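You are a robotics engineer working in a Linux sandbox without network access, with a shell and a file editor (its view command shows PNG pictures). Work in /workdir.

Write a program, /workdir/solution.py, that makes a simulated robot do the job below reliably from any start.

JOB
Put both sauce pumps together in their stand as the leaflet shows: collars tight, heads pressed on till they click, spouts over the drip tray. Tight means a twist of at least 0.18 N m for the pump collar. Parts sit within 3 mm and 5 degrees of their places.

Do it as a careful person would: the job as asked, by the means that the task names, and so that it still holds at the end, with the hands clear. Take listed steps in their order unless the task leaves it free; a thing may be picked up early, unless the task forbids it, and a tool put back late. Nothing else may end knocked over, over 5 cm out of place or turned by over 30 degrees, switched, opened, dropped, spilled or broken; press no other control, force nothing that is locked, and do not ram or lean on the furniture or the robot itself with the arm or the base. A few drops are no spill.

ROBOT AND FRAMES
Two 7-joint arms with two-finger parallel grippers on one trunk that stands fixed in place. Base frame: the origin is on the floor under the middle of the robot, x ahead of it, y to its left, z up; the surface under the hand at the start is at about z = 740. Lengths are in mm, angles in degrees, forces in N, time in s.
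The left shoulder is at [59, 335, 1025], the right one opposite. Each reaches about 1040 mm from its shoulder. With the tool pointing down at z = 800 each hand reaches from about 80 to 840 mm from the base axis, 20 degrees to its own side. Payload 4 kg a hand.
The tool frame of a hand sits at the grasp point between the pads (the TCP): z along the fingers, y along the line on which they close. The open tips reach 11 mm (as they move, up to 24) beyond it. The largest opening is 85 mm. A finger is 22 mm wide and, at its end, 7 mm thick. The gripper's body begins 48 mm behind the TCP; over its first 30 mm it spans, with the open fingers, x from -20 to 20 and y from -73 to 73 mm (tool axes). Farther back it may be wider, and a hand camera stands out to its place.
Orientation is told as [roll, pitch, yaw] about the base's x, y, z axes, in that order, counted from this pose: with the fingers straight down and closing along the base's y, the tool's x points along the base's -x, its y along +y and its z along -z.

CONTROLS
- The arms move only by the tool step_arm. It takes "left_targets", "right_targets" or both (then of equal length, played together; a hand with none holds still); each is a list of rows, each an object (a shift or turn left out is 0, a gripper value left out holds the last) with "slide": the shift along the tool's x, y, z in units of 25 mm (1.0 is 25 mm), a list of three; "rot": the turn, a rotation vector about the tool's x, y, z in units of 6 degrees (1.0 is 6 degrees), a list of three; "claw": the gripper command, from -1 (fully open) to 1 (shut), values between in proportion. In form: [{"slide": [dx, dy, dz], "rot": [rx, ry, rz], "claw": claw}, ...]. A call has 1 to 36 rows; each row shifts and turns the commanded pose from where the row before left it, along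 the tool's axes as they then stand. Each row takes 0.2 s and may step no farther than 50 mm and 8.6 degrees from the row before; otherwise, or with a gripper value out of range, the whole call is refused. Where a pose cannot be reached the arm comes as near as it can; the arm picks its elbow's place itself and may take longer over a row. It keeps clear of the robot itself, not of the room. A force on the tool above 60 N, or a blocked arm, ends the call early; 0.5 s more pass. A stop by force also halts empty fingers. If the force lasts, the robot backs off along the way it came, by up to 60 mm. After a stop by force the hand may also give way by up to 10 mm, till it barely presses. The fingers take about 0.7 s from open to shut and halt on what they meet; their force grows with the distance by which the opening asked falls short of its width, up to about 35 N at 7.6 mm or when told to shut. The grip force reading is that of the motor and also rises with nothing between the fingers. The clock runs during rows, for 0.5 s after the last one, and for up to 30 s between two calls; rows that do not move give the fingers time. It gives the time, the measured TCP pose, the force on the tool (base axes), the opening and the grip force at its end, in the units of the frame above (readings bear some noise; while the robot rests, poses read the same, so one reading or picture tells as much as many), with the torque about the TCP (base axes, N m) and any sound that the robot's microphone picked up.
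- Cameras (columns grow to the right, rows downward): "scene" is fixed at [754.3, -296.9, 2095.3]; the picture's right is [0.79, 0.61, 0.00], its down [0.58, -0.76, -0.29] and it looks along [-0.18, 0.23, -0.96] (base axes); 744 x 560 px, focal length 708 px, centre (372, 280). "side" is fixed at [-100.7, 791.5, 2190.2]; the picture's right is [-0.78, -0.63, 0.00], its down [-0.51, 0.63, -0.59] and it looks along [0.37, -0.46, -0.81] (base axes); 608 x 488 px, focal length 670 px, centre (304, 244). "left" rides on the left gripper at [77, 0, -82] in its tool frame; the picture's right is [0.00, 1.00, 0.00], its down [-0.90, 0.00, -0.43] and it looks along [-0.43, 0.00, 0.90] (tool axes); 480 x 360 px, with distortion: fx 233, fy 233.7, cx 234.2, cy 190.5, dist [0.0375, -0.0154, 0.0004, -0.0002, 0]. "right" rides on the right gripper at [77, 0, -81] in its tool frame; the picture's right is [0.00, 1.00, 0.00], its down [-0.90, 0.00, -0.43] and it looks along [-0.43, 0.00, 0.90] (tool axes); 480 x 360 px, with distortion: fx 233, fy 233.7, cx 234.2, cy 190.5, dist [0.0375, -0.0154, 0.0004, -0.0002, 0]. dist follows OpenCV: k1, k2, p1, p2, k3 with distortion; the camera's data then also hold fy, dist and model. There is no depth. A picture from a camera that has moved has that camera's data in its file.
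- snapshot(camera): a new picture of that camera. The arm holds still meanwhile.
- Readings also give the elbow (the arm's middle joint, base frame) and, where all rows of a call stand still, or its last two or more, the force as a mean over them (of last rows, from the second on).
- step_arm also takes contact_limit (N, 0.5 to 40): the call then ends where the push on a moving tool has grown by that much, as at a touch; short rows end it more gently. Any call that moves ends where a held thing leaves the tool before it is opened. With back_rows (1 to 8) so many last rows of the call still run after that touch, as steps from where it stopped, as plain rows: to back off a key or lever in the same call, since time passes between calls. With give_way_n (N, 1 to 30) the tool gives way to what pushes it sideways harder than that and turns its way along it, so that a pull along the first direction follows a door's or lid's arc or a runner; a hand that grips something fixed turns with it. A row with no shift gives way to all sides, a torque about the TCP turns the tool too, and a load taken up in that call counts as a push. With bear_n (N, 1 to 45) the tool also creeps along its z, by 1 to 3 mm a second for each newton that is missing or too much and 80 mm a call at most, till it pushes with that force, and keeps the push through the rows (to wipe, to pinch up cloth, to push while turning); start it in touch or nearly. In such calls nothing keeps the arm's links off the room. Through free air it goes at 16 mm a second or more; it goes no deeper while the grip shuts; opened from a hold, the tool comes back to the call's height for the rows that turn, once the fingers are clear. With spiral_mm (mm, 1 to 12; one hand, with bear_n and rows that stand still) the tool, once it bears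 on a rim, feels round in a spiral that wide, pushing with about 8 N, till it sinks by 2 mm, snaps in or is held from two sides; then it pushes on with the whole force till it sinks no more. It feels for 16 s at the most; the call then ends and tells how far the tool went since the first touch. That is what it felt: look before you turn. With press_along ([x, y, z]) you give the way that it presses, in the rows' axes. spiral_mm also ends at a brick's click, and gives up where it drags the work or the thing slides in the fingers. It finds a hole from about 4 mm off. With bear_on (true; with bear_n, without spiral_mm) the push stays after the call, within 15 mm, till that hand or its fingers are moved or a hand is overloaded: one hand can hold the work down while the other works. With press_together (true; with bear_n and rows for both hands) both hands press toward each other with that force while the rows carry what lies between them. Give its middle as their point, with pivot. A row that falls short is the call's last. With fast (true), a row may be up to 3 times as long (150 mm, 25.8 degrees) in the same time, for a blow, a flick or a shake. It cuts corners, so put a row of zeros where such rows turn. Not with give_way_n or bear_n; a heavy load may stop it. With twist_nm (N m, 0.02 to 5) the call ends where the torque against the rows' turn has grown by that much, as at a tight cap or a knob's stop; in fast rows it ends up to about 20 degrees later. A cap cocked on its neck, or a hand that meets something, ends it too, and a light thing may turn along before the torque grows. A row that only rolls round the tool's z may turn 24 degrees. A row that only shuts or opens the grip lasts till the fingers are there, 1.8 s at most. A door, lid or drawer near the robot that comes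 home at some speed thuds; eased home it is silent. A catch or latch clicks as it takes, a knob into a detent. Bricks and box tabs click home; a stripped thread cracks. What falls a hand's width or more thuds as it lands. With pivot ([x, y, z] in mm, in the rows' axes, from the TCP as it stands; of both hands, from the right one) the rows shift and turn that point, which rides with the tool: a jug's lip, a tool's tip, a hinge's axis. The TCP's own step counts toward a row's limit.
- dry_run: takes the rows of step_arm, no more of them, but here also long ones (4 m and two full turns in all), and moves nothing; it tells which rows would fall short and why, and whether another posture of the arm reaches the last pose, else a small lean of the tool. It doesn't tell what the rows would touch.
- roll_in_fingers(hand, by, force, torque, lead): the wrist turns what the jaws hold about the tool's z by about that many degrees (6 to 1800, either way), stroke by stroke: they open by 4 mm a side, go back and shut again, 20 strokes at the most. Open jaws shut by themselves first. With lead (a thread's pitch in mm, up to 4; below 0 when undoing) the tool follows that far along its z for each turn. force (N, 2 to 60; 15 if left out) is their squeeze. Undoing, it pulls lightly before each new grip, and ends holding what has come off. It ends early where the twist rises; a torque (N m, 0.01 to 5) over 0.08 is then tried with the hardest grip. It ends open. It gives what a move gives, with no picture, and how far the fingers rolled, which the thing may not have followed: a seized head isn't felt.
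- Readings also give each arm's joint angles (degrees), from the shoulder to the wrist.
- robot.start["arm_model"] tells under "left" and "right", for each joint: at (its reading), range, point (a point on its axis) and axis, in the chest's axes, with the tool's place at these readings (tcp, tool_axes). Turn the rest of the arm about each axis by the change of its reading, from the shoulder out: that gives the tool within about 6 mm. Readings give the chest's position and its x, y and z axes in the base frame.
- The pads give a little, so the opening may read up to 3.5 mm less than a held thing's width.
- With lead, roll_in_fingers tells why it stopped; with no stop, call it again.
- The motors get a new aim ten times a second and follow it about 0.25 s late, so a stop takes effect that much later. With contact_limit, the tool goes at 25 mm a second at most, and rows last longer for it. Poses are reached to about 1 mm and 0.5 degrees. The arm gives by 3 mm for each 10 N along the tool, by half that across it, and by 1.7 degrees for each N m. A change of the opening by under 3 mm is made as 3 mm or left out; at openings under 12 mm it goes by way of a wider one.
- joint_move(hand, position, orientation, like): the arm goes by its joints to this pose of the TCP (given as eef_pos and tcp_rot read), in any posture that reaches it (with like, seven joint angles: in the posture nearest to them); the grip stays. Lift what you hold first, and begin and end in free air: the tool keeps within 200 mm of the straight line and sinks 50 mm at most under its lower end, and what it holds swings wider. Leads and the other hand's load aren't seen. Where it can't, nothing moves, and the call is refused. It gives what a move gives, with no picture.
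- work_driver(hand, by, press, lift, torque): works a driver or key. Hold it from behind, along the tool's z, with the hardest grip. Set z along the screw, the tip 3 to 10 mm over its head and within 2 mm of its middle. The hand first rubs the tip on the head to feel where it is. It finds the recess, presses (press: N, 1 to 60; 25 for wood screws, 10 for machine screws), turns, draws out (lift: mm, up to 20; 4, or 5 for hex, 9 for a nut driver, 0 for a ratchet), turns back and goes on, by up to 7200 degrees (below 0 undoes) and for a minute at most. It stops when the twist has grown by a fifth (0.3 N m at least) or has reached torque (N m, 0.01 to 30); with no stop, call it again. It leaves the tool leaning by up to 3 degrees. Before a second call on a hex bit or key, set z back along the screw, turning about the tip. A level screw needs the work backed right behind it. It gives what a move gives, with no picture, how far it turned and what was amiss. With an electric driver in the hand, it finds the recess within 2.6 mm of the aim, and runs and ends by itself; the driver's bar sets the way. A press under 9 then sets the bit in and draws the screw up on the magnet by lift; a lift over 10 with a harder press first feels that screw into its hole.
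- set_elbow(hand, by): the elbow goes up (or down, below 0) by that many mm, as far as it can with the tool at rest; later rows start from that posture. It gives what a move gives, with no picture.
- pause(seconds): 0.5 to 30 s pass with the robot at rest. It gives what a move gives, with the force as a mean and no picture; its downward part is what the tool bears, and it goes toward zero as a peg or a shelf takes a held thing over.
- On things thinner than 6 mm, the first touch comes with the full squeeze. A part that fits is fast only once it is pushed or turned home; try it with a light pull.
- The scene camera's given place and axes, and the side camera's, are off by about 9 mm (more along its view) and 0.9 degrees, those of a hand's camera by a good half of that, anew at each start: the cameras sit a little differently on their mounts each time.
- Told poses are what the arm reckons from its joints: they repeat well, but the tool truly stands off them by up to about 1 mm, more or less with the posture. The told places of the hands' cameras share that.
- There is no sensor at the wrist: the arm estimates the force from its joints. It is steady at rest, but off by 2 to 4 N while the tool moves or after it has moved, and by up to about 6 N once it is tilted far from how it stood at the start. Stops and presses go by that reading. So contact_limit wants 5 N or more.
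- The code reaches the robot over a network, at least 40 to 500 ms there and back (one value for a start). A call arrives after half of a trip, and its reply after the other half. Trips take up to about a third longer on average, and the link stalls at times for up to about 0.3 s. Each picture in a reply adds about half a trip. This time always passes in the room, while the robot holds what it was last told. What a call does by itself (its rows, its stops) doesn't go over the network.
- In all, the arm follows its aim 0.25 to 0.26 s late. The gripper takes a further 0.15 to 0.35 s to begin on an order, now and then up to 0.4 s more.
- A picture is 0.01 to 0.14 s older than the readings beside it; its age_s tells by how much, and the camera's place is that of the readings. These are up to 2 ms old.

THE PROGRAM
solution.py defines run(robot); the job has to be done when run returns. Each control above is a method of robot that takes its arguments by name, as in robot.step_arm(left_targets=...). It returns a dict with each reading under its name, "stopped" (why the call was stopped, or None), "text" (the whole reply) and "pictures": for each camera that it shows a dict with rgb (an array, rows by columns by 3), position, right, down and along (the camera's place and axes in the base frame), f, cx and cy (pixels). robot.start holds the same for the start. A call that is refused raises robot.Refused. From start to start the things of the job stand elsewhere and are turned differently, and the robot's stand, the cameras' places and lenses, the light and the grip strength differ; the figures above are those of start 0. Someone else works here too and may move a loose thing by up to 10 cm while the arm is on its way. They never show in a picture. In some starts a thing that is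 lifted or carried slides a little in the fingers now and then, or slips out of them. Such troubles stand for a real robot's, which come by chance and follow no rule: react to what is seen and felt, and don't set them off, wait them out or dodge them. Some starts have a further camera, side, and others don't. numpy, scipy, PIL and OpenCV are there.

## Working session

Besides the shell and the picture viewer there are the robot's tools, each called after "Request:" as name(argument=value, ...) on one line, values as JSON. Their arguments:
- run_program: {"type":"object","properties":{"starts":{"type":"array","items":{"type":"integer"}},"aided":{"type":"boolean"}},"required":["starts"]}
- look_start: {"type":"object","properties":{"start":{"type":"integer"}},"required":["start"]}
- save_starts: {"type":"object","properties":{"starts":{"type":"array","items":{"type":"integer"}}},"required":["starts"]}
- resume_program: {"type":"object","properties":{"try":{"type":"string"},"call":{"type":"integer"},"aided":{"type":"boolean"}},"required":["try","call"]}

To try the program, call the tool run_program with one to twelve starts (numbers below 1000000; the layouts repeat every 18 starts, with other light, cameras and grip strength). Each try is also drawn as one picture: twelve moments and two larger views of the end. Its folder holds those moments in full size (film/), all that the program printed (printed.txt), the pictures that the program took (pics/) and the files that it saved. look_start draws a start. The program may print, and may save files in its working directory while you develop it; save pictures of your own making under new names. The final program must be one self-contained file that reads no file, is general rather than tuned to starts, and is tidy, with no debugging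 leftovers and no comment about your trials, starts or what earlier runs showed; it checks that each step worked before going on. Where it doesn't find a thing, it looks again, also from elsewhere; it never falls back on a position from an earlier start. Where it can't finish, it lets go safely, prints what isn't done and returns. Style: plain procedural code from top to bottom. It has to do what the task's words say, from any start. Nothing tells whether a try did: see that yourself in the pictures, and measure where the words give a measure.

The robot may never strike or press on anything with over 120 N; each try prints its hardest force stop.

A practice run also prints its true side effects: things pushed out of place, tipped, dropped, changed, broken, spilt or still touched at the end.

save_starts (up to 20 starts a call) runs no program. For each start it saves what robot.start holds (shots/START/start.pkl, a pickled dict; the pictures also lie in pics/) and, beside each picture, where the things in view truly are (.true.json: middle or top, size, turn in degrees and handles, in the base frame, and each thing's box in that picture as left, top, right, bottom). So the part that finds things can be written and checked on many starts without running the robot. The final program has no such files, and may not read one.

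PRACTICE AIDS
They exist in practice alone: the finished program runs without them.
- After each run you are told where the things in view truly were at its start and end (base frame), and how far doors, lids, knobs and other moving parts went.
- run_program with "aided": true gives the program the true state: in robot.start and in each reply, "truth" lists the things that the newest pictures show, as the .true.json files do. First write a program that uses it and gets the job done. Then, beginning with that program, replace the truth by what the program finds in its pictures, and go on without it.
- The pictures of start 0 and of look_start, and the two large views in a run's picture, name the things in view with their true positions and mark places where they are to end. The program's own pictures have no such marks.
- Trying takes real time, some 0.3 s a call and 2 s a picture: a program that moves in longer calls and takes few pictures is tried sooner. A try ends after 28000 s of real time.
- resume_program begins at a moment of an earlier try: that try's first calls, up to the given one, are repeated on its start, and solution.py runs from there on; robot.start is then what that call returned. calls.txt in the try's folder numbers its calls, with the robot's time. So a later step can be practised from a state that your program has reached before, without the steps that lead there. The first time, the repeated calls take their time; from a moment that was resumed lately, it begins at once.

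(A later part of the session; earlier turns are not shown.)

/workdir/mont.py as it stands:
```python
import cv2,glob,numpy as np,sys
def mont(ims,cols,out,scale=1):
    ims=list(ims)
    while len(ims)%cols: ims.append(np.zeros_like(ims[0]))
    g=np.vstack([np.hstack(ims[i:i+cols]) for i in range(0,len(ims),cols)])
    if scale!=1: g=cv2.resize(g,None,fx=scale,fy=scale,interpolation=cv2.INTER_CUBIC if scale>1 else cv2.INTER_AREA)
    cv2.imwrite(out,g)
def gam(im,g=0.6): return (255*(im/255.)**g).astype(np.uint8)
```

```bash
cd /workdir && cat src/g_job.py | sed -n 380,720p
```

```text
    'collar': ('lid', (0, 0, 24), 11.4, 6, 8),
    'head': ('plunger', (0, 0, 102), 11, 4.5, 3.2),
    'tray': ('stand', (0, TRAY_Y, 12.2), 3.9, 0, 2.2),
}
FASTENED = ('collar', 'head')


def seat(kind, pump):
    """The pose of a part in its place."""
    into, mouth, depth = SEATS[kind][:3]
    facing = pump['jar' if kind == 'lid' else 'stand']['T'][:3, 0]
    return frame(unit(facing * [1, 1, 0]), Z, apply(pump[into]['T'], np.array(mouth, float)) - depth * Z)


def touch_up(thing, view):
    """Corrects the place of a seated part by a new view, if that shows it clearly and close to where it was."""
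    found = dict(thing)
    if refit(found, [view], 2, but=thing) and found['score'] > 0.45:
        change = motion(inv(thing['T']) @ found['T'])
        thing['T'] = thing['T'] @ nudge(change * (0.7 if norm(change[:3]) < 2.5 else 0.3))


def press(hand, **options):
    call('step_arm', **{hand + '_targets': [{}] * 8}, press_along=(-tool(hand)[2, :3]).tolist(), **options)
    aim[hand] = tool(hand)


def clicked(since):
    return any('snap' in text or 'click' in text for text in replies[since:])


def insert(way, pump):
    """Sets the part in the hand into its place; tells whether it got there, or may have fallen in."""
    hand, kind = held['hand'], held['part']['kind']
    into, _, depth, early, leeway = SEATS[kind]
    over, since = 67 if kind == 'collar' else max(depth + 7, early + 5), len(replies)

    def tool_at(height):
        place = seat(kind, pump)
        if kind == 'collar' and height > 22:
            place[:2, 3] = pump['plunger']['T'][:2, 3]
        return shift(z=height) @ place @ way['symmetry'] @ inv(held['sits'])

    def arrived():
        return holding() and tool(hand)[2, 3] - tool_at(early)[2, 3] < leeway

    travel(hand, way['loaded'])
    if not holding():
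        return False
    view = look(hand)
    fit_in_hand(view)
    if follow_stand(hand, view) or angle(tool_at(0)[:3, 2], way['tool'][:3, 2]) > 8:
        way = way_from_here(shift(z=early) @ seat(kind, pump), True)
        return way['price'] < np.inf and insert(way, pump)
    for name in [into] + ['plunger'] * (kind == 'collar'):
        touch_up(pump[name], view)
    entry = raised(tool_at(over), carried(hand)[1], travel_level())
    if kind == 'tray':
        entry = shift(*-45 * seat(kind, pump)[:3, 1]) @ tool_at(over + 6)
    move(hand, entry)
    for attempt in range(4):
        if holding():
            move(hand, tool_at(over))
        if not holding():
            dropped.append(kind)
            return kind not in FASTENED
        fit_in_hand(look(hand))
        heights = [over - 2] + [24, 20] * (kind == 'collar') + [early if kind in ('ball', 'barrel') else early - min(leeway, 7)]
        move(hand, *map(tool_at, heights), step=10, contact_limit=6)
        if attempt and holding() and not arrived():
            press(hand, bear_n=10, spiral_mm=3 + attempt)
        for force in (18, 24, 30):
            if kind == 'head' and arrived() and not clicked(since):
                press(hand, bear_n=force)
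        if arrived() and (kind != 'head' or clicked(since)):
            return True
    if holding():
        move(hand, tool_at(over), entry)
    return False


def come_over(kind, pump, height, opening, across=Z):
    """Brings the better hand to just over a point at a height over a part's foot, fingers straight down and closing across a direction.

    Returns the hand, its pose at the point and its view.
    """
    point = seat(kind, pump)[:3, 3] + height * Z
    choices = [(strain(hand, T) + norm(T - aim[hand]) / 100 + 2 * norm(T[:3, :3] - aim[hand][:3, :3]), hand, T) for hand in HANDS
               for T in (pose_with_roll(hand, point, -Z, roll) for roll in range(-60, 61, 15)) if abs(T[:3, 1] @ across) < 0.5]
    _, hand, T = min(choices, key=lambda c: c[0])
    take_turn(hand)
    set_fingers(hand, opening)
    travel(hand, shift(z=35) @ T)
    view = look(hand)
    return come_over(kind, pump, height, opening, across) if follow_stand(hand, view) else (hand, T, view)


def holds_twist(hand):
    """Turns on in small steps with the hardest grip; tells whether the twist grew to 0.3 N m."""
    twists = [reading[hand + '_torque'][2]]
    while len(twists) < 10 and twists[-1] < min(twists) + 0.3:
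        call('step_arm', **{hand + '_targets': [{'rot': [0, 0, 0.25]}] * 2 + [{}]})
        twists.append(reading[hand + '_torque'][2])
    return twists[-1] >= min(twists) + 0.3


def tighten(pump):
    """Screws the collar down; returns the hand that did so and whether the collar came tight."""
    hand, T, _ = come_over('collar', pump, 14 + fingertip(42), 42 + OPENING)
    tight = False
    for lower in (0, 4, 4, 4):
        if not tight:
            set_fingers(hand, 42 + OPENING)
            move(hand, shift(z=-lower) @ T, contact_limit=7)
            call('roll_in_fingers', hand=hand, by=900, force=15, torque=0.3, lead=3)
            tight = 'rose' in reading['text'] and set_fingers(hand, 0) > 38 and holds_twist(hand)
            aim[hand] = tool(hand)
    let_go(hand, 42)
    return hand, tight


def unscrew(pump):
    """Backs off a collar that has jammed short of its place."""
    hand, T, _ = come_over('collar', pump, 18 + fingertip(42), 42 + OPENING)
    move(hand, T, contact_limit=7)
    call('roll_in_fingers', hand=hand, by=-720, force=40, lead=-3)
    aim[hand] = tool(hand)
    let_go(hand, 42)


def level(pump):
    """Presses a head square with the flat of the shut fingertips; returns the hand that did so."""
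    hand, T, _ = come_over('head', pump, 26.3 + fingertip(0), 0)
    move(hand, shift(z=10) @ T, T, step=10, contact_limit=6)
    press(hand, bear_n=14)
    let_go(hand, 40, 30)
    return hand


def ball_inside(hand, ball, pump):
    """Looks down the barrel for the ball's colour; where that is too dark to tell, whether the ball lies elsewhere."""
    T = pose_with_roll(hand, aim[hand][:3, 3], -Z, wrist_roll(hand, aim[hand]))
    view = look_from(hand, shift(*pump['barrel']['T'][:2, 3] - (T @ mount[hand])[:2, 3]) @ T)
    ball.update(T=seat('ball', pump), placed=True)
    if paint_share([view], 'blue', surroundings(ball)[0], np.zeros((1, 3))).mean() > 0.08:
        return True
    forget(ball)
    look_for('ball', hand, rounds=1)
    if 'ball' not in missing():
        return False
    things.append(ball)
    return True


def in_place(hand, part, pump):
    """Looks whether a part sits in its place, from other sides too if it seems not to; if not, it is loose where it was seen."""
    kind, views, new = part['kind'], [], []
    home = seat(kind, pump)
    centre = home @ shift(*SHAPE[kind]['middle'])
    # A barrel or plunger that is down is held straight; the border of the tray's grille would pass for a tilted edge.
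    slack = (3, 3, 3) + {'barrel': (0.05, 0.05, 4), 'plunger': (0.05, 0.05, 4), 'tray': (0.05, 4, 4)}.get(kind, (4, 4, 4))
    for roll in (None, -70, 70):
        part.update(T=home, placed=True, score=0)
        views.append(look_from(hand, pose_with_roll(hand, home[:3, 3], -Z, roll) @ shift(-20)) if roll else look(hand))
        new.append(unexplained(views[-1], but=part))
        refit(part, new, 3)
        if kind != 'collar' and wrong_way_up(part, views):
            part.update(placed=False, score=1)
            return False
        tries = [body(kind, shift(z=z) @ home) for z in (0, 5)]
        for thing in tries:
            thing['score'] = fit(thing, new, BLURS, slack, neighbours(part, 200), about=centre) + 0.3 * colour_match(thing, new)
        free = max(tries, key=lambda t: t['score'])
        if free['score'] < part['score'] + 0.1:
            free = part
        off = motion(inv(home) @ free['T'])
        if part['score'] > least_score(kind) and norm(off[:3]) < 3 and norm(off[3:6 if KINDS[kind][1] else 5]) < 4:
            return True
    part.update(T=free['T'], score=free['score'], placed=False)
    return False


def finish(hand, part, pump):
    """Fastens a part that has been set in, where it needs that, and checks it; tells whether it is done."""
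    kind, fast = part['kind'], False
    if kind == 'collar':
        hand, fast = tighten(pump)
    if kind == 'head':
        hand, fast = level(pump), True
    if kind == 'ball':
        part['placed'] = ball_inside(hand, part, pump)
    elif in_place(hand, part, pump):
        if kind == 'collar' and not fast:
            raise GiveUp('a collar did not come tight')
    elif kind == 'collar' and part['score'] > 0.55 and 3 < (part['T'] - seat(kind, pump))[2, 3] < 10:
        unscrew(pump)
    elif fast:
        part.update(T=seat(kind, pump), placed=True)
    elif part['score'] < least_score(kind):
        forget(part)
    if part['placed']:
        pump[kind.split()[-1]] = part
    return part['placed']


def look_again(part, pump):
    """Finishes a part that is lost, or that seemed amiss and cannot be taken, if it sits in its place after all."""
    kind = part['kind']
    return finish(come_over(kind, pump, travel_level() + 10 - seat(kind, pump)[2, 3], 85)[0], part, pump)


def carry_out(plan, pump):
    """Takes a part and does with it what the plan says; tells whether it is now done."""
    hand, part = plan['start']['grip']['hand'], plan['part']
    part['taken'] = plan['start']
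    if not pick(part, plan['start']):
        return False
    if plan.get('handover'):
        hand_over(plan['end'])
        put_down()
    elif plan.get('detour'):
        put_down(plan['end'])
    elif holding() and insert(plan['end'], pump):
        part['T'] = tool(hand) @ held['sits']
        let_go(hand, held['width'])
        return finish(hand, part, pump)
    else:
        put_down()
    return False


def install(kind, pump):
    """Brings a part of this kind to its place in a pump, trying again till it is there."""
    hand, stuck = 'left', 0
    for _ in range(20):
        lost = next((lost for lost in missing() if lost == kind or lost not in put_off), None)
        if lost:
            look_for(lost, hand, 3 if lost == kind else 2)
            if lost == kind and lost in missing():
                things.append(body(kind, seat(kind, pump)))
                if kind not in FASTENED + ('ball',) and look_again(things[-1], pump):
                    return
                raise GiveUp('a %s is nowhere to be seen' % lost)
            put_off.extend(missing().count(lost) * [lost])
            continue
        parts = [t for t in loose(things) if t['kind'] == kind]
        in_the_way = [t for t in parts if norm(middle(t) - middle(body(kind, seat(kind, pump)))) < 25]
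        plan = make_plan(in_the_way or parts, shift(z=SEATS[kind][3]) @ seat(kind, pump), -2 if stuck > 2 else 0.5)
        if plan:
            hand = plan['start']['grip']['hand']
            if carry_out(plan, pump):
                return
            continue
        stuck += 1
        if stuck > 5:
            raise GiveUp('there is no way to bring the %s to its place' % kind)
        if not in_the_way:
            part = min(parts, key=lambda part: part['score'])
            if stuck > 1:
                drag_out(part)
            forget(part)
        elif look_again(in_the_way[0], pump):
            return
    raise GiveUp('the %s would not go into its place' % kind)


def aim_spout(pump):
    """Measures where a spout points, and turns the head till that is over the tray."""
    head = pump['head']
    for _ in range(3):
        hand, T, view = come_over('head', pump, 19 + fingertip(33.5), 33.5 + OPENING, head['T'][:3, 1])
        home, views, near = seat('head', pump), [view], neighbours(head, 200)
        tries = [body('head', home @ turn(Z, yaw)) for yaw in range(-60, 61, 2)]
        scores = [edge_scores(t, views, lattice((-1, 0, 1), (-1, 0, 1), [0]), near, 200).max() for t in tries]
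        found = tries[np.argmax(scores - 0.001 * abs(np.arange(-60, 61, 2)))]
        fit(found, views, BLURS, FLUSH, near)
        head['T'], yaw = found['T'], motion(inv(home) @ found['T'])[5]
        if abs(yaw) < 3:
            return
        if abs(T[:3, 1] @ head['T'][:3, 1]) < 0.7:
            if not move(hand, T, contact_limit=7) and set_fingers(hand, 0) > 30:
                move(hand, T @ turn(Z, yaw), twist_nm=0.5)
            let_go(hand, 33.5, 35)
    raise GiveUp('a spout does not point over the tray')


def prepare():
    for hand in HANDS:
        keep_elbow_up(hand)
    stand = calibrate_cameras()
    first_survey()
    for pump in pumps:
        pump['stand'] = stand


def assemble():
    for pump in pumps:
        install(pump['sauce'] + ' jar', pump)
    farther_first = sorted(pumps, key=lambda pump: -pump['jar']['T'][0, 3])
    for kind in STEPS[1:]:
        for pump in farther_first:
            install(kind, pump)
    install('tray', pumps[0])
    for pump in pumps:
        aim_spout(pump)


def withdraw():
    """Lays down what is still in a hand and brings both hands clear."""
    if held:
        put_down()
    for hand in sorted(HANDS, key=lambda hand: abs(aim[hand][1, 3])):
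        park(hand)


def run(the_robot):
    global robot
    robot = the_robot
    reading.update(robot.start)
    aim.update({hand: tool(hand) for hand in HANDS})
    try:
        prepare()
        assemble()
        print('Both pumps are put together.')
    except Exception as reason:
        left = ['%s of the %s pump' % (kind, pump['sauce']) for kind in STEPS for pump in pumps if kind not in pump]
        print('Stopped: %s. Not in place: %s.' % (reason, ', '.join(left + ['drip tray'] * ('tray' not in pumps[0])) or 'a spout'))
    try:
        withdraw()
    except Exception as reason:
        print('The hands are not clear: %s.' % reason)
```

```bash
cd /workdir && ls resume.json force.json 2>&1; cat src/*.py > solution.py && cp solution.py /tmp/clean_044.py && rm -rf /tmp/src_044 && cp -r src /tmp/src_044 && python3 -c "import ast;ast.parse(open('solution.py').read());print('ok')" && grep -n "open(\|pickle\|imwrite\|print(" solution.py
```

```text
ls: cannot access 'resume.json': No such file or directory
ls: cannot access 'force.json': No such file or directory
ok
2003:        print('Both pumps are put together.')
2006:        print('Stopped: %s. Not in place: %s.' % (reason, ', '.join(left + ['drip tray'] * ('tray' not in pumps[0])) or 'a spout'))
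2010:        print('The hands are not clear: %s.' % reason)
```

Request:
run_program(starts=[305,306,307,308,309,310,311,312,313,314])

```text
start 305: the program ran to its end; ended at 1150 s after 469 calls; force stops 0; side effects: none; picture: runs/044_start305/film.png
truly, at the start (base frame, mm): pump stand middle [558.0, -5.0, 762.0], turned 167.0 degrees; strawberry jar middle [729.0, 289.0, 786.0], turned 62.0 degrees; jar lid middle [674.0, 186.0, 762.0], turned -110.0 degrees; pump barrel middle [425.0, 316.0, 796.0], turned 93.0 degrees; valve ball middle [423.0, 142.0, 757.0], turned -103.0 degrees; pump plunger middle [489.0, 323.0, 801.0], turned 149.0 degrees; chocolate jar middle [661.0, -367.0, 786.0], turned -48.0 degrees; jar lid middle [669.0, -227.0, 762.0], turned -58.0 degrees; pump barrel middle [551.0, -399.0, 786.0], turned -32.0 degrees; valve ball middle [555.0, -199.0, 757.0], turned -24.0 degrees; pump plunger middle [554.0, -239.0, 801.0], turned -91.0 degrees; drip tray middle [381.0, -281.0, 759.0], turned -88.0 degrees; pump collar middle [498.0, 132.0, 761.0], turned 83.0 degrees; pump head middle [386.0, 232.0, 763.0], turned 14.0 degrees; pump collar middle [484.0, -161.0, 763.0], turned -11.0 degrees; pump head middle [478.0, -268.0, 763.0], turned -1.0 degrees
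truly, at the end (base frame, mm): pump stand middle [558.0, -5.0, 762.0], turned 167.0 degrees; strawberry jar middle [598.0, -51.0, 787.0], turned -14.0 degrees; jar lid middle [497.0, -14.0, 838.0], turned 166.0 degrees; pump barrel middle [497.0, -14.0, 812.0], turned 49.0 degrees; valve ball middle [598.0, -50.0, 770.0], turned -60.0 degrees; pump plunger middle [497.0, -14.0, 848.0], turned 111.0 degrees; chocolate jar middle [503.0, -29.0, 787.0], turned -13.0 degrees; jar lid middle [598.0, -51.0, 832.0], turned -15.0 degrees; pump barrel middle [598.0, -50.0, 806.0], turned -2.0 degrees; valve ball middle [497.0, -14.0, 776.0], turned -21.0 degrees; pump plunger middle [598.0, -50.0, 842.0], turned -77.0 degrees; drip tray middle [571.0, 47.0, 757.0], turned -13.0 degrees; pump collar middle [598.0, -51.0, 846.0], turned 18.0 degrees; pump head middle [505.0, 22.0, 900.0], turned 166.0 degrees; pump collar middle [497.0, -14.0, 852.0], turned -71.0 degrees; pump head middle [605.0, -14.0, 895.0], turned 168.0 degrees
Both pumps are put together.

start 306: the program ran to its end; ended at 870 s after 438 calls; force stops 0; side effects: none; picture: runs/044_start306/film.png
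truly, at the start (base frame, mm): pump stand middle [618.0, 5.0, 762.0], turned -14.0 degrees; strawberry jar middle [723.0, 271.0, 787.0], turned -119.0 degrees; jar lid middle [650.0, 188.0, 762.0], turned -94.0 degrees; pump barrel middle [587.0, 298.0, 796.0], turned 16.0 degrees; valve ball middle [582.0, 153.0, 757.0], turned -77.0 degrees; pump plunger middle [530.0, 249.0, 801.0], turned 32.0 degrees; chocolate jar middle [684.0, -311.0, 789.0], turned -172.0 degrees; jar lid middle [670.0, -188.0, 762.0], turned -29.0 degrees; pump barrel middle [498.0, -366.0, 786.0], turned 42.0 degrees; valve ball middle [606.0, -275.0, 757.0], turned 2.0 degrees; pump plunger middle [532.0, -299.0, 801.0], turned 90.0 degrees; drip tray middle [374.0, -245.0, 759.0], turned -113.0 degrees; pump collar middle [474.0, 186.0, 763.0], turned -94.0 degrees; pump head middle [406.0, 311.0, 760.0], turned -121.0 degrees; pump collar middle [477.0, -178.0, 763.0], turned -89.0 degrees; pump head middle [478.0, -274.0, 763.0], turned 1.0 degrees
truly, at the end (base frame, mm): pump stand middle [618.0, 5.0, 762.0], turned -14.0 degrees; strawberry jar middle [581.0, 53.0, 787.0], turned 165.0 degrees; jar lid middle [674.0, 30.0, 832.0], turned -17.0 degrees; pump barrel middle [674.0, 29.0, 806.0], turned 27.0 degrees; pump plunger middle [581.0, 53.0, 842.0], turned 8.0 degrees; chocolate jar middle [674.0, 29.0, 787.0], turned -16.0 degrees; jar lid middle [581.0, 53.0, 832.0], turned -16.0 degrees; pump barrel middle [581.0, 52.0, 806.0], turned 71.0 degrees; pump plunger middle [674.0, 30.0, 842.0], turned 64.0 degrees; drip tray middle [604.0, -47.0, 757.0], turned -15.0 degrees; pump collar middle [581.0, 53.0, 846.0], turned -122.0 degrees; pump head middle [572.0, 18.0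, 895.0], turned -14.0 degrees; pump collar middle [674.0, 30.0, 846.0], turned -161.0 degrees; pump head middle [665.0, -5.0, 895.0], turned -14.0 degrees; pump parts board middle [538.0, -242.0, 759.0], turned -89.0 degrees; pump parts board middle [539.0, 246.0, 759.0], turned -94.0 degrees
Both pumps are put together.

start 307: the program ran to its end; ended at 1093 s after 490 calls; force stops 0; side effects: none; picture: runs/044_start307/film.png
truly, at the start (base frame, mm): pump stand middle [482.0, -4.0, 762.0], turned -21.0 degrees; strawberry jar middle [595.0, 313.0, 789.0], turned 51.0 degrees; jar lid middle [476.0, 385.0, 754.0], turned -77.0 degrees; pump barrel middle [655.0, 156.0, 753.0], turned -111.0 degrees; valve ball middle [318.0, 193.0, 757.0], turned -103.0 degrees; pump plunger middle [507.0, 301.0, 801.0], turned -19.0 degrees; chocolate jar middle [619.0, -333.0, 787.0], turned 82.0 degrees; jar lid middle [523.0, -239.0, 762.0], turned -4.0 degrees; pump barrel middle [589.0, -216.0, 796.0], turned 156.0 degrees; valve ball middle [375.0, -308.0, 757.0], turned -54.0 degrees; pump plunger middle [435.0, -241.0, 801.0], turned 28.0 degrees; drip tray middle [300.0, -291.0, 759.0], turned -75.0 degrees; pump collar middle [458.0, 147.0, 763.0], turned -169.0 degrees; pump head middle [315.0, 290.0, 763.0], turned 136.0 degrees; pump collar middle [380.0, -180.0, 763.0], turned -90.0 degrees; pump head middle [440.0, -390.0, 753.0], turned 65.0 degrees
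truly, at the end (base frame, mm): pump stand middle [482.0, -4.0, 762.0], turned -21.0 degrees; strawberry jar middle [451.0, 48.0, 787.0], turned -22.0 degrees; jar lid middle [451.0, 48.0, 832.0], turned 157.0 degrees; pump barrel middle [451.0, 48.0, 806.0], turned 155.0 degrees; valve ball middle [451.0, 48.0, 770.0], turned -180.0 degrees; pump plunger middle [542.0, 13.0, 842.0], turned -49.0 degrees; chocolate jar middle [541.0, 13.0, 787.0], turned 159.0 degrees; jar lid middle [541.0, 13.0, 832.0], turned -22.0 degrees; pump barrel middle [542.0, 13.0, 806.0], turned 179.0 degrees; valve ball middle [542.0, 13.0, 770.0], turned -4.0 degrees; pump plunger middle [451.0, 48.0, 842.0], turned 42.0 degrees; drip tray middle [462.0, -54.0, 757.0], turned -21.0 degrees; pump collar middle [541.0, 13.0, 846.0], turned -155.0 degrees; pump head middle [530.0, -21.0, 895.0], turned -20.0 degrees; pump collar middle [451.0, 48.0, 846.0], turned -94.0 degrees; pump head middle [438.0, 15.0, 895.0], turned -21.0 degrees
Both pumps are put together.

start 308: the program ran to its end; ended at 890 s after 446 calls; force stops 0; side effects: none; picture: runs/044_start308/film.png
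truly, at the start (base frame, mm): pump stand middle [454.0, 11.0, 762.0], turned -100.0 degrees; strawberry jar middle [694.0, 266.0, 789.0], turned 65.0 degrees; jar lid middle [682.0, 174.0, 762.0], turned 107.0 degrees; pump barrel middle [487.0, 221.0, 796.0], turned 14.0 degrees; valve ball middle [466.0, 159.0, 757.0], turned 87.0 degrees; pump plunger middle [499.0, 278.0, 801.0], turned -139.0 degrees; chocolate jar middle [654.0, -320.0, 789.0], turned -139.0 degrees; jar lid middle [632.0, -191.0, 762.0], turned -180.0 degrees; pump barrel middle [529.0, -158.0, 796.0], turned -89.0 degrees; valve ball middle [539.0, -270.0, 757.0], turned 168.0 degrees; pump plunger middle [513.0, -387.0, 791.0], turned 54.0 degrees; drip tray middle [372.0, -305.0, 759.0], turned -69.0 degrees; pump collar middle [637.0, 390.0, 753.0], turned -60.0 degrees; pump head middle [392.0, 280.0, 760.0], turned -127.0 degrees; pump collar middle [480.0, -180.0, 763.0], turned -90.0 degrees; pump head middle [474.0, -275.0, 763.0], turned 175.0 degrees
truly, at the end (base frame, mm): pump stand middle [454.0, 11.0, 762.0], turned -100.0 degrees; strawberry jar middle [499.0, 53.0, 787.0], turned 79.0 degrees; jar lid middle [483.0, -43.0, 832.0], turned 79.0 degrees; pump barrel middle [500.0, 53.0, 806.0], turned -13.0 degrees; valve ball middle [500.0, 53.0, 770.0], turned 46.0 degrees; pump plunger middle [483.0, -44.0, 842.0], turned 178.0 degrees; chocolate jar middle [482.0, -43.0, 787.0], turned -101.0 degrees; jar lid middle [500.0, 53.0, 832.0], turned -102.0 degrees; pump barrel middle [483.0, -43.0, 806.0], turned -73.0 degrees; valve ball middle [483.0, -43.0, 770.0], turned 129.0 degrees; pump plunger middle [500.0, 53.0, 842.0], turned 86.0 degrees; drip tray middle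 [401.0, 20.0, 757.0], turned 80.0 degrees; pump collar middle [483.0, -43.0, 846.0], turned -158.0 degrees; pump head middle [447.0, -37.0, 895.0], turned -100.0 degrees; pump collar middle [500.0, 53.0, 846.0], turned -81.0 degrees; pump head middle [464.0, 60.0, 895.0], turned -100.0 degrees
Both pumps are put together.

start 309: the program ran to its end; ended at 852 s after 434 calls; force stops 0; side effects: none; picture: runs/044_start309/film.png
truly, at the start (base frame, mm): pump stand middle [473.0, 5.0, 762.0], turned 157.0 degrees; strawberry jar middle [589.0, 292.0, 789.0], turned -124.0 degrees; jar lid middle [602.0, 198.0, 762.0], turned -91.0 degrees; pump barrel middle [503.0, 315.0, 796.0], turned -91.0 degrees; valve ball middle [525.0, 154.0, 757.0], turned 88.0 degrees; pump plunger middle [502.0, 250.0, 801.0], turned -91.0 degrees; chocolate jar middle [625.0, -366.0, 786.0], turned 159.0 degrees; jar lid middle [571.0, -185.0, 762.0], turned -98.0 degrees; pump barrel middle [438.0, -374.0, 786.0], turned 21.0 degrees; valve ball middle [529.0, -401.0, 747.0], turned -139.0 degrees; pump plunger middle [583.0, -259.0, 801.0], turned 154.0 degrees; drip tray middle [357.0, -350.0, 759.0], turned 94.0 degrees; pump collar middle [389.0, 187.0, 763.0], turned -165.0 degrees; pump head middle [407.0, 276.0, 763.0], turned -73.0 degrees; pump collar middle [429.0, -178.0, 763.0], turned -89.0 degrees; pump head middle [430.0, -274.0, 763.0], turned 1.0 degrees
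truly, at the end (base frame, mm): pump stand middle [473.0, 5.0, 762.0], turned 157.0 degrees; strawberry jar middle [503.0, -48.0, 787.0], turned 156.0 degrees; jar lid middle [503.0, -48.0, 832.0], turned -25.0 degrees; pump barrel middle [503.0, -48.0, 806.0], turned -130.0 degrees; chocolate jar middle [415.0, -10.0, 787.0], turned 156.0 degrees; jar lid middle [415.0, -10.0, 832.0], turned 155.0 degrees; pump barrel middle [415.0, -9.0, 806.0], turned 54.0 degrees; pump plunger middle [503.0, -49.0, 842.0], turned -175.0 degrees; drip tray middle [494.0, 55.0, 757.0], turned 158.0 degrees; pump collar middle [415.0, -10.0, 846.0], turned 128.0 degrees; pump head middle [517.0, -16.0, 895.0], turned 158.0 degrees; pump collar middle [503.0, -48.0, 846.0], turned -110.0 degrees; pump head middle [428.0, 24.0, 895.0], turned 157.0 degrees; pump parts board middle [487.0, 250.0, 759.0], turned -91.0 degrees; pump parts board middle [490.0, -242.0, 759.0], turned -89.0 degrees
Both pumps are put together.

start 310: the program ran to its end; ended at 824 s after 413 calls; force stops 0; side effects: none; picture: runs/044_start310/film.png
truly, at the start (base frame, mm): pump stand middle [375.0, 2.0, 762.0], turned 164.0 degrees; strawberry jar middle [546.0, 329.0, 789.0], turned -54.0 degrees; jar lid middle [416.0, 402.0, 752.0], turned -124.0 degrees; pump barrel middle [408.0, 212.0, 796.0], turned -152.0 degrees; valve ball middle [519.0, 165.0, 757.0], turned -161.0 degrees; pump plunger middle [352.0, 219.0, 801.0], turned 161.0 degrees; chocolate jar middle [513.0, -385.0, 784.0], turned -180.0 degrees; jar lid middle [555.0, -195.0, 762.0], turned -90.0 degrees; pump barrel middle [431.0, -367.0, 786.0], turned -76.0 degrees; valve ball middle [421.0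, -309.0, 757.0], turned 31.0 degrees; pump plunger middle [499.0, -254.0, 801.0], turned 169.0 degrees; drip tray middle [328.0, -220.0, 759.0], turned 20.0 degrees; pump collar middle [592.0, 189.0, 763.0], turned -90.0 degrees; pump head middle [279.0, 201.0, 760.0], turned -31.0 degrees; pump collar middle [367.0, -329.0, 763.0], turned -99.0 degrees; pump head middle [586.0, -420.0, 753.0], turned -2.0 degrees
truly, at the end (base frame, mm): pump stand middle [375.0, 2.0, 762.0], turned 164.0 degrees; strawberry jar middle [411.0, -46.0, 787.0], turned 163.0 degrees; jar lid middle [319.0, -22.0, 832.0], turned 163.0 degrees; pump barrel middle [411.0, -46.0, 806.0], turned 168.0 degrees; valve ball middle [411.0, -46.0, 770.0], turned 170.0 degrees; pump plunger middle [411.0, -46.0, 842.0], turned 131.0 degrees; chocolate jar middle [318.0, -21.0, 787.0], turned 163.0 degrees; jar lid middle [411.0, -46.0, 832.0], turned 162.0 degrees; pump barrel middle [318.0, -22.0, 806.0], turned -30.0 degrees; valve ball middle [318.0, -22.0, 770.0], turned 133.0 degrees; pump plunger middle [319.0, -21.0, 842.0], turned -163.0 degrees; drip tray middle [388.0, 55.0, 757.0], turned -16.0 degrees; pump collar middle [411.0, -46.0, 846.0], turned -139.0 degrees; pump head middle [327.0, 13.0, 895.0], turned 166.0 degrees; pump collar middle [319.0, -22.0, 846.0], turned -70.0 degrees; pump head middle [420.0, -11.0, 895.0], turned 165.0 degrees
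Both pumps are put together.

start 311: the program ran to its end; ended at 916 s after 470 calls; force stops 0; side effects: none; picture: runs/044_start311/film.png
truly, at the start (base frame, mm): pump stand middle [485.0, -7.0, 762.0], turned -15.0 degrees; strawberry jar middle [535.0, 247.0, 789.0], turned 109.0 degrees; jar lid middle [595.0, 395.0, 754.0], turned 174.0 degrees; pump barrel middle [389.0, 243.0, 796.0], turned 27.0 degrees; valve ball middle [511.0, 401.0, 747.0], turned 54.0 degrees; pump plunger middle [315.0, 249.0, 801.0], turned -44.0 degrees; chocolate jar middle [588.0, -335.0, 789.0], turned -22.0 degrees; jar lid middle [576.0, -206.0, 762.0], turned -49.0 degrees; pump barrel middle [490.0, -286.0, 796.0], turned -114.0 degrees; valve ball middle [409.0, -349.0, 757.0], turned 177.0 degrees; pump plunger middle [506.0, -399.0, 791.0], turned 153.0 degrees; drip tray middle [287.0, -304.0, 759.0], turned 128.0 degrees; pump collar middle [528.0, 138.0, 761.0], turned -14.0 degrees; pump head middle [379.0, 346.0, 760.0], turned 160.0 degrees; pump collar middle [380.0, -180.0, 763.0], turned -90.0 degrees; pump head middle [380.0, -276.0, 763.0], turned 0.0 degrees
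truly, at the end (base frame, mm): pump stand middle [485.0, -7.0, 762.0], turned -15.0 degrees; strawberry jar middle [449.0, 41.0, 787.0], turned -16.0 degrees; jar lid middle [542.0, 17.0, 832.0], turned 163.0 degrees; pump barrel middle [542.0, 16.0, 806.0], turned 18.0 degrees; valve ball middle [542.0, 16.0, 770.0], turned 60.0 degrees; pump plunger middle [449.0, 41.0, 842.0], turned -61.0 degrees; chocolate jar middle [541.0, 16.0, 787.0], turned -16.0 degrees; jar lid middle [449.0, 40.0, 832.0], turned -17.0 degrees; pump barrel middle [449.0, 41.0, 806.0], turned 146.0 degrees; valve ball middle [449.0, 41.0, 770.0], turned -101.0 degrees; pump plunger middle [542.0, 16.0, 842.0], turned -173.0 degrees; drip tray middle [470.0, -59.0, 757.0], turned 164.0 degrees; pump collar middle [449.0, 40.0, 846.0], turned -137.0 degrees; pump head middle [440.0, 6.0, 895.0], turned -15.0 degrees; pump collar middle [542.0, 17.0, 846.0], turned -59.0 degrees; pump head middle [533.0, -19.0, 895.0], turned -15.0 degrees
Both pumps are put together.

start 312: the program ran to its end; ended at 855 s after 410 calls; force stops 0; side effects: none; picture: runs/044_start312/film.png
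truly, at the start (base frame, mm): pump stand middle [511.0, -12.0, 762.0], turned -95.0 degrees; strawberry jar middle [540.0, 271.0, 789.0], turned -167.0 degrees; jar lid middle [556.0, 160.0, 762.0], turned -150.0 degrees; pump barrel middle [297.0, 215.0, 796.0], turned -27.0 degrees; valve ball middle [443.0, 352.0, 747.0], turned 96.0 degrees; pump plunger middle [347.0, 315.0, 801.0], turned 98.0 degrees; chocolate jar middle [556.0, -289.0, 789.0], turned -93.0 degrees; jar lid middle [468.0, -397.0, 752.0], turned -76.0 degrees; pump barrel middle [486.0, -322.0, 796.0], turned -177.0 degrees; valve ball middle [511.0, -215.0, 757.0], turned 8.0 degrees; pump plunger middle [489.0, -262.0, 801.0], turned 15.0 degrees; drip tray middle [313.0, -217.0, 759.0], turned 71.0 degrees; pump collar middle [348.0, 129.0, 760.0], turned 100.0 degrees; pump head middle [401.0, 273.0, 763.0], turned -14.0 degrees; pump collar middle [407.0, -257.0, 763.0], turned -162.0 degrees; pump head middle [604.0, -413.0, 753.0], turned 21.0 degrees
truly, at the end (base frame, mm): pump stand middle [511.0, -12.0, 762.0], turned -95.0 degrees; strawberry jar middle [552.0, 33.0, 787.0], turned -96.0 degrees; jar lid middle [553.0, 32.0, 832.0], turned 83.0 degrees; pump barrel middle [542.0, -63.0, 806.0], turned -33.0 degrees; pump plunger middle [542.0, -63.0, 842.0], turned 65.0 degrees; chocolate jar middle [543.0, -64.0, 787.0], turned -96.0 degrees; jar lid middle [543.0, -63.0, 832.0], turned -96.0 degrees; pump barrel middle [552.0, 32.0, 806.0], turned -139.0 degrees; valve ball middle [552.0, 32.0, 770.0], turned 38.0 degrees; pump plunger middle [553.0, 33.0, 842.0], turned 36.0 degrees; drip tray middle [457.0, -8.0, 757.0], turned -95.0 degrees; pump collar middle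 [553.0, 32.0, 846.0], turned -161.0 degrees; pump head middle [506.0, -60.0, 895.0], turned -95.0 degrees; pump collar middle [543.0, -63.0, 846.0], turned -160.0 degrees; pump head middle [517.0, 36.0, 895.0], turned -95.0 degrees; pump parts board middle [440.0, -245.0, 759.0], turned -90.0 degrees
Both pumps are put together.

start 313: the program ran to its end; ended at 902 s after 477 calls; force stops 0; side effects: none; picture: runs/044_start313/film.png
truly, at the start (base frame, mm): pump stand middle [462.0, -23.0, 762.0], turned -93.0 degrees; strawberry jar middle [574.0, 311.0, 789.0], turned -96.0 degrees; jar lid middle [569.0, 146.0, 762.0], turned 70.0 degrees; pump barrel middle [470.0, 276.0, 796.0], turned 163.0 degrees; valve ball middle [433.0, 387.0, 747.0], turned -127.0 degrees; pump plunger middle [288.0, 284.0, 801.0], turned 144.0 degrees; chocolate jar middle [555.0, -300.0, 789.0], turned -90.0 degrees; jar lid middle [568.0, -206.0, 762.0], turned 116.0 degrees; pump barrel middle [458.0, -283.0, 796.0], turned 160.0 degrees; valve ball middle [588.0, -361.0, 747.0], turned 73.0 degrees; pump plunger middle [428.0, -364.0, 791.0], turned -172.0 degrees; drip tray middle [286.0, -277.0, 759.0], turned -111.0 degrees; pump collar middle [413.0, 134.0, 760.0], turned 21.0 degrees; pump head middle [356.0, 271.0, 763.0], turned -1.0 degrees; pump collar middle [380.0, -180.0, 763.0], turned -90.0 degrees; pump head middle [380.0, -276.0, 763.0], turned 0.0 degrees
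truly, at the end (base frame, mm): pump stand middle [462.0, -23.0, 762.0], turned -93.0 degrees; strawberry jar middle [501.0, 23.0, 787.0], turned -94.0 degrees; jar lid middle [497.0, -73.0, 832.0], turned 85.0 degrees; pump barrel middle [502.0, 24.0, 806.0], turned 148.0 degrees; valve ball middle [502.0, 24.0, 770.0], turned -172.0 degrees; pump plunger middle [498.0, -73.0, 842.0], turned 10.0 degrees; chocolate jar middle [497.0, -73.0, 787.0], turned -94.0 degrees; jar lid middle [502.0, 23.0, 832.0], turned -95.0 degrees; pump barrel middle [497.0, -73.0, 806.0], turned -175.0 degrees; valve ball middle [497.0, -73.0, 770.0], turned 72.0 degrees; pump plunger middle [501.0, 24.0, 842.0], turned -131.0 degrees; drip tray middle [408.0, -20.0, 757.0], turned -93.0 degrees; pump collar middle [502.0, 23.0, 846.0], turned 61.0 degrees; pump head middle [462.0, -71.0, 895.0], turned -93.0 degrees; pump collar middle [497.0, -73.0, 846.0], turned -124.0 degrees; pump head middle [465.0, 25.0, 895.0], turned -92.0 degrees
Both pumps are put together.

start 314: the program ran to its end; ended at 908 s after 440 calls; force stops 0; side effects: none; picture: runs/044_start314/film.png
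truly, at the start (base frame, mm): pump stand middle [472.0, -53.0, 762.0], turned -143.0 degrees; strawberry jar middle [555.0, 250.0, 789.0], turned -90.0 degrees; jar lid middle [555.0, 145.0, 762.0], turned -90.0 degrees; pump barrel middle [311.0, 178.0, 796.0], turned -7.0 degrees; valve ball middle [451.0, 338.0, 747.0], turned -82.0 degrees; pump plunger middle [481.0, 240.0, 801.0], turned -156.0 degrees; chocolate jar middle [592.0, -343.0, 789.0], turned 38.0 degrees; jar lid middle [555.0, -245.0, 762.0], turned -90.0 degrees; pump barrel middle [461.0, -416.0, 786.0], turned -24.0 degrees; valve ball middle [401.0, -291.0, 757.0], turned 180.0 degrees; pump plunger middle [421.0, -361.0, 801.0], turned 72.0 degrees; drip tray middle [301.0, -348.0, 759.0], turned 26.0 degrees; pump collar middle [417.0, 113.0, 763.0], turned 141.0 degrees; pump head middle [394.0, 227.0, 763.0], turned -61.0 degrees; pump collar middle [380.0, -230.0, 763.0], turned -90.0 degrees; pump head middle [577.0, -441.0, 753.0], turned 118.0 degrees
truly, at the end (base frame, mm): pump stand middle [472.0, -53.0, 762.0], turned -143.0 degrees; strawberry jar middle [532.0, -55.0, 787.0], turned -143.0 degrees; jar lid middle [456.0, -111.0, 832.0], turned 35.0 degrees; pump barrel middle [532.0, -54.0, 806.0], turned -16.0 degrees; valve ball middle [532.0, -54.0, 770.0], turned 157.0 degrees; pump plunger middle [532.0, -54.0, 842.0], turned -180.0 degrees; chocolate jar middle [456.0, -111.0, 787.0], turned 36.0 degrees; jar lid middle [533.0, -54.0, 832.0], turned -143.0 degrees; pump barrel middle [455.0, -111.0, 806.0], turned 25.0 degrees; valve ball middle [455.0, -111.0, 770.0], turned -158.0 degrees; pump plunger middle [455.0, -111.0, 842.0], turned 115.0 degrees; drip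 tray middle [439.0, -10.0, 757.0], turned 37.0 degrees; pump collar middle [533.0, -54.0, 846.0], turned 119.0 degrees; pump head middle [511.0, -25.0, 895.0], turned -144.0 degrees; pump collar middle [456.0, -111.0, 846.0], turned -99.0 degrees; pump head middle [434.0, -82.0, 895.0], turned -144.0 degrees
Both pumps are put together.
```

```bash
cd /workdir && ls runs/044_start305 && ls runs/044_start305/pics | wc -l && cat cl.py && cat f53.py && sed -n 1,12p runs/044_start305/calls.txt | cut -c1-200
```

```text
calls.txt
film
film.png
pics
printed.txt
solution.py
268
# views of a run without a log: tool pose from the told camera pose
from f9 import *
def told(c):
    T=shift(*c['position']); T[:3,:3]=Rotation.from_matrix(np.array([c[k] for k in ('right','down','along')]).T).as_matrix(); return T
def told_mounts(full):
    L=pickle.load(open(full+'/log.pkl','rb')); M={}; rd={}
    for n,k,r in L:
        if n=='snapshot':
            h=k['camera']; T=shift(*rd[h+'_eef_pos']); T[:3,:3]=Rotation.from_euler('xyz',rd[h+'_tcp_rot'],degrees=True).as_matrix()
            M.setdefault(h,inv(T@DOWN)@told(r['pictures'][h]))
        elif n!='dry_run': rd.update(r)
    return M
def cviews(d,names,M,width=85):
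    V=[]
    for n in names:
        f=glob.glob(f'runs/{d}/pics/{n:03d}_*.png')[0]; c=json.load(open(f[:-4]+'.json')); h=f[:-4].split('_')[-1]
        c['rgb']=cv2.imread(f)[:,:,::-1].copy(); V.append(make_view(c,h,P.bias[h]@told(c)@inv(M[h]),width))
    return V
def between_pics(d,a,b): return [n for n in sorted(int(os.path.basename(f).split('_')[0]) for f in glob.glob(f'runs/{d}/pics/*.png')) if a<=n<=b]
def own_prepare(d,M,stand_xy_yaw):
    """calibration and first survey from the run's own pictures"""
    N=between_pics(d,1,10**6); things.clear(); P.backdrop.clear(); P.dropped.clear(); P.wood.clear(); P.mount.update(M); P.bias.update({h:np.eye(4) for h in HANDS})
    V=cviews(d,N[:9],M)
    for v in V:
        if v['hand'] not in P.wood: balance_white(v)
    stand=dict(body('stand',shift(*stand_xy_yaw[:2],740)@turn(Z,stand_xy_yaw[2])),placed=True); things.append(stand); V=V[1:]
    for view in V:
        view['support'], T = spot(stand, view)
        view['own'] = inv(camera(view)) @ stand['T'] @ inv(T) @ camera(view)
    print([round(v['support'],2) for v in V]); calibrate(V,stand); stand['T']=on_table(stand['T'])
    S=iter([cviews(d,N[9:16],M),cviews(d,N[16:23],M)]); old=P.survey; P.survey=lambda *a: next(S); first_survey(); P.survey=old
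    P.pumps[:]=[dict(sauce='strawberry',stand=stand),dict(sauce='chocolate',stand=stand)]
def place_all(steps):
    for kind,i in steps:
        pump=P.pumps[i]; k=pump['sauce']+' jar' if kind=='jar' else kind
        c=[t for t in loose(things) if t['kind']==k]; t=max(c,key=lambda t:middle(t)[1]*(1-2*i)); t.update(T=seat(k,pump),placed=True); pump[kind]=t
def save_state(dirname,n):
    os.makedirs(dirname,exist_ok=True)
    pickle.dump({k:getattr(P,k) for k in ('things','room','mount','bias','wood','aim','held','pumps','dropped')},open(f'{dirname}/state{n}.pkl','wb'))
    pickle.dump([{k: v[k] for k in ('hand', 'K', 'own', 'tool', 'paints', 'lines', 'rgb', 'fingers')} for v in P.backdrop], open(dirname+'/backdrop.pkl','wb'))
import cv2,glob,json,numpy as np,sys,os
from mont import *
d=sys.argv[1]; p=np.array(eval(sys.argv[2]),float); names=sys.argv[3:]
ims=[]
for n in names:
    f=glob.glob(f'runs/{d}/pics/{n}_*.png')[0]; c=json.load(open(f[:-4]+'.json')); im=gam(cv2.imread(f),0.9)
    q=np.array([c['right'],c['down'],c['along']])@(p-c['position']); u=q[:2]/q[2]*c['f']+[c['cx'],c['cy']]
    im=cv2.resize(im,None,fx=2,fy=2,interpolation=cv2.INTER_CUBIC); im=cv2.getRectSubPix(im,(400,330),tuple(float(x) for x in u*2))
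    cv2.putText(im,n,(5,20),0,0.7,(0,0,255),2); ims.append(im)
mont(ims,4,'v/a.png')
1 1.2 s set_elbow
2 2.8 s set_elbow
3 7.1 s step_arm
4 11.2 s step_arm
5 19.2 s step_arm
6 19.8 s snapshot
7 23.2 s step_arm
8 23.7 s snapshot
9 28.1 s step_arm
10 28.7 s snapshot
11 34.3 s step_arm
12 34.8 s snapshot
```

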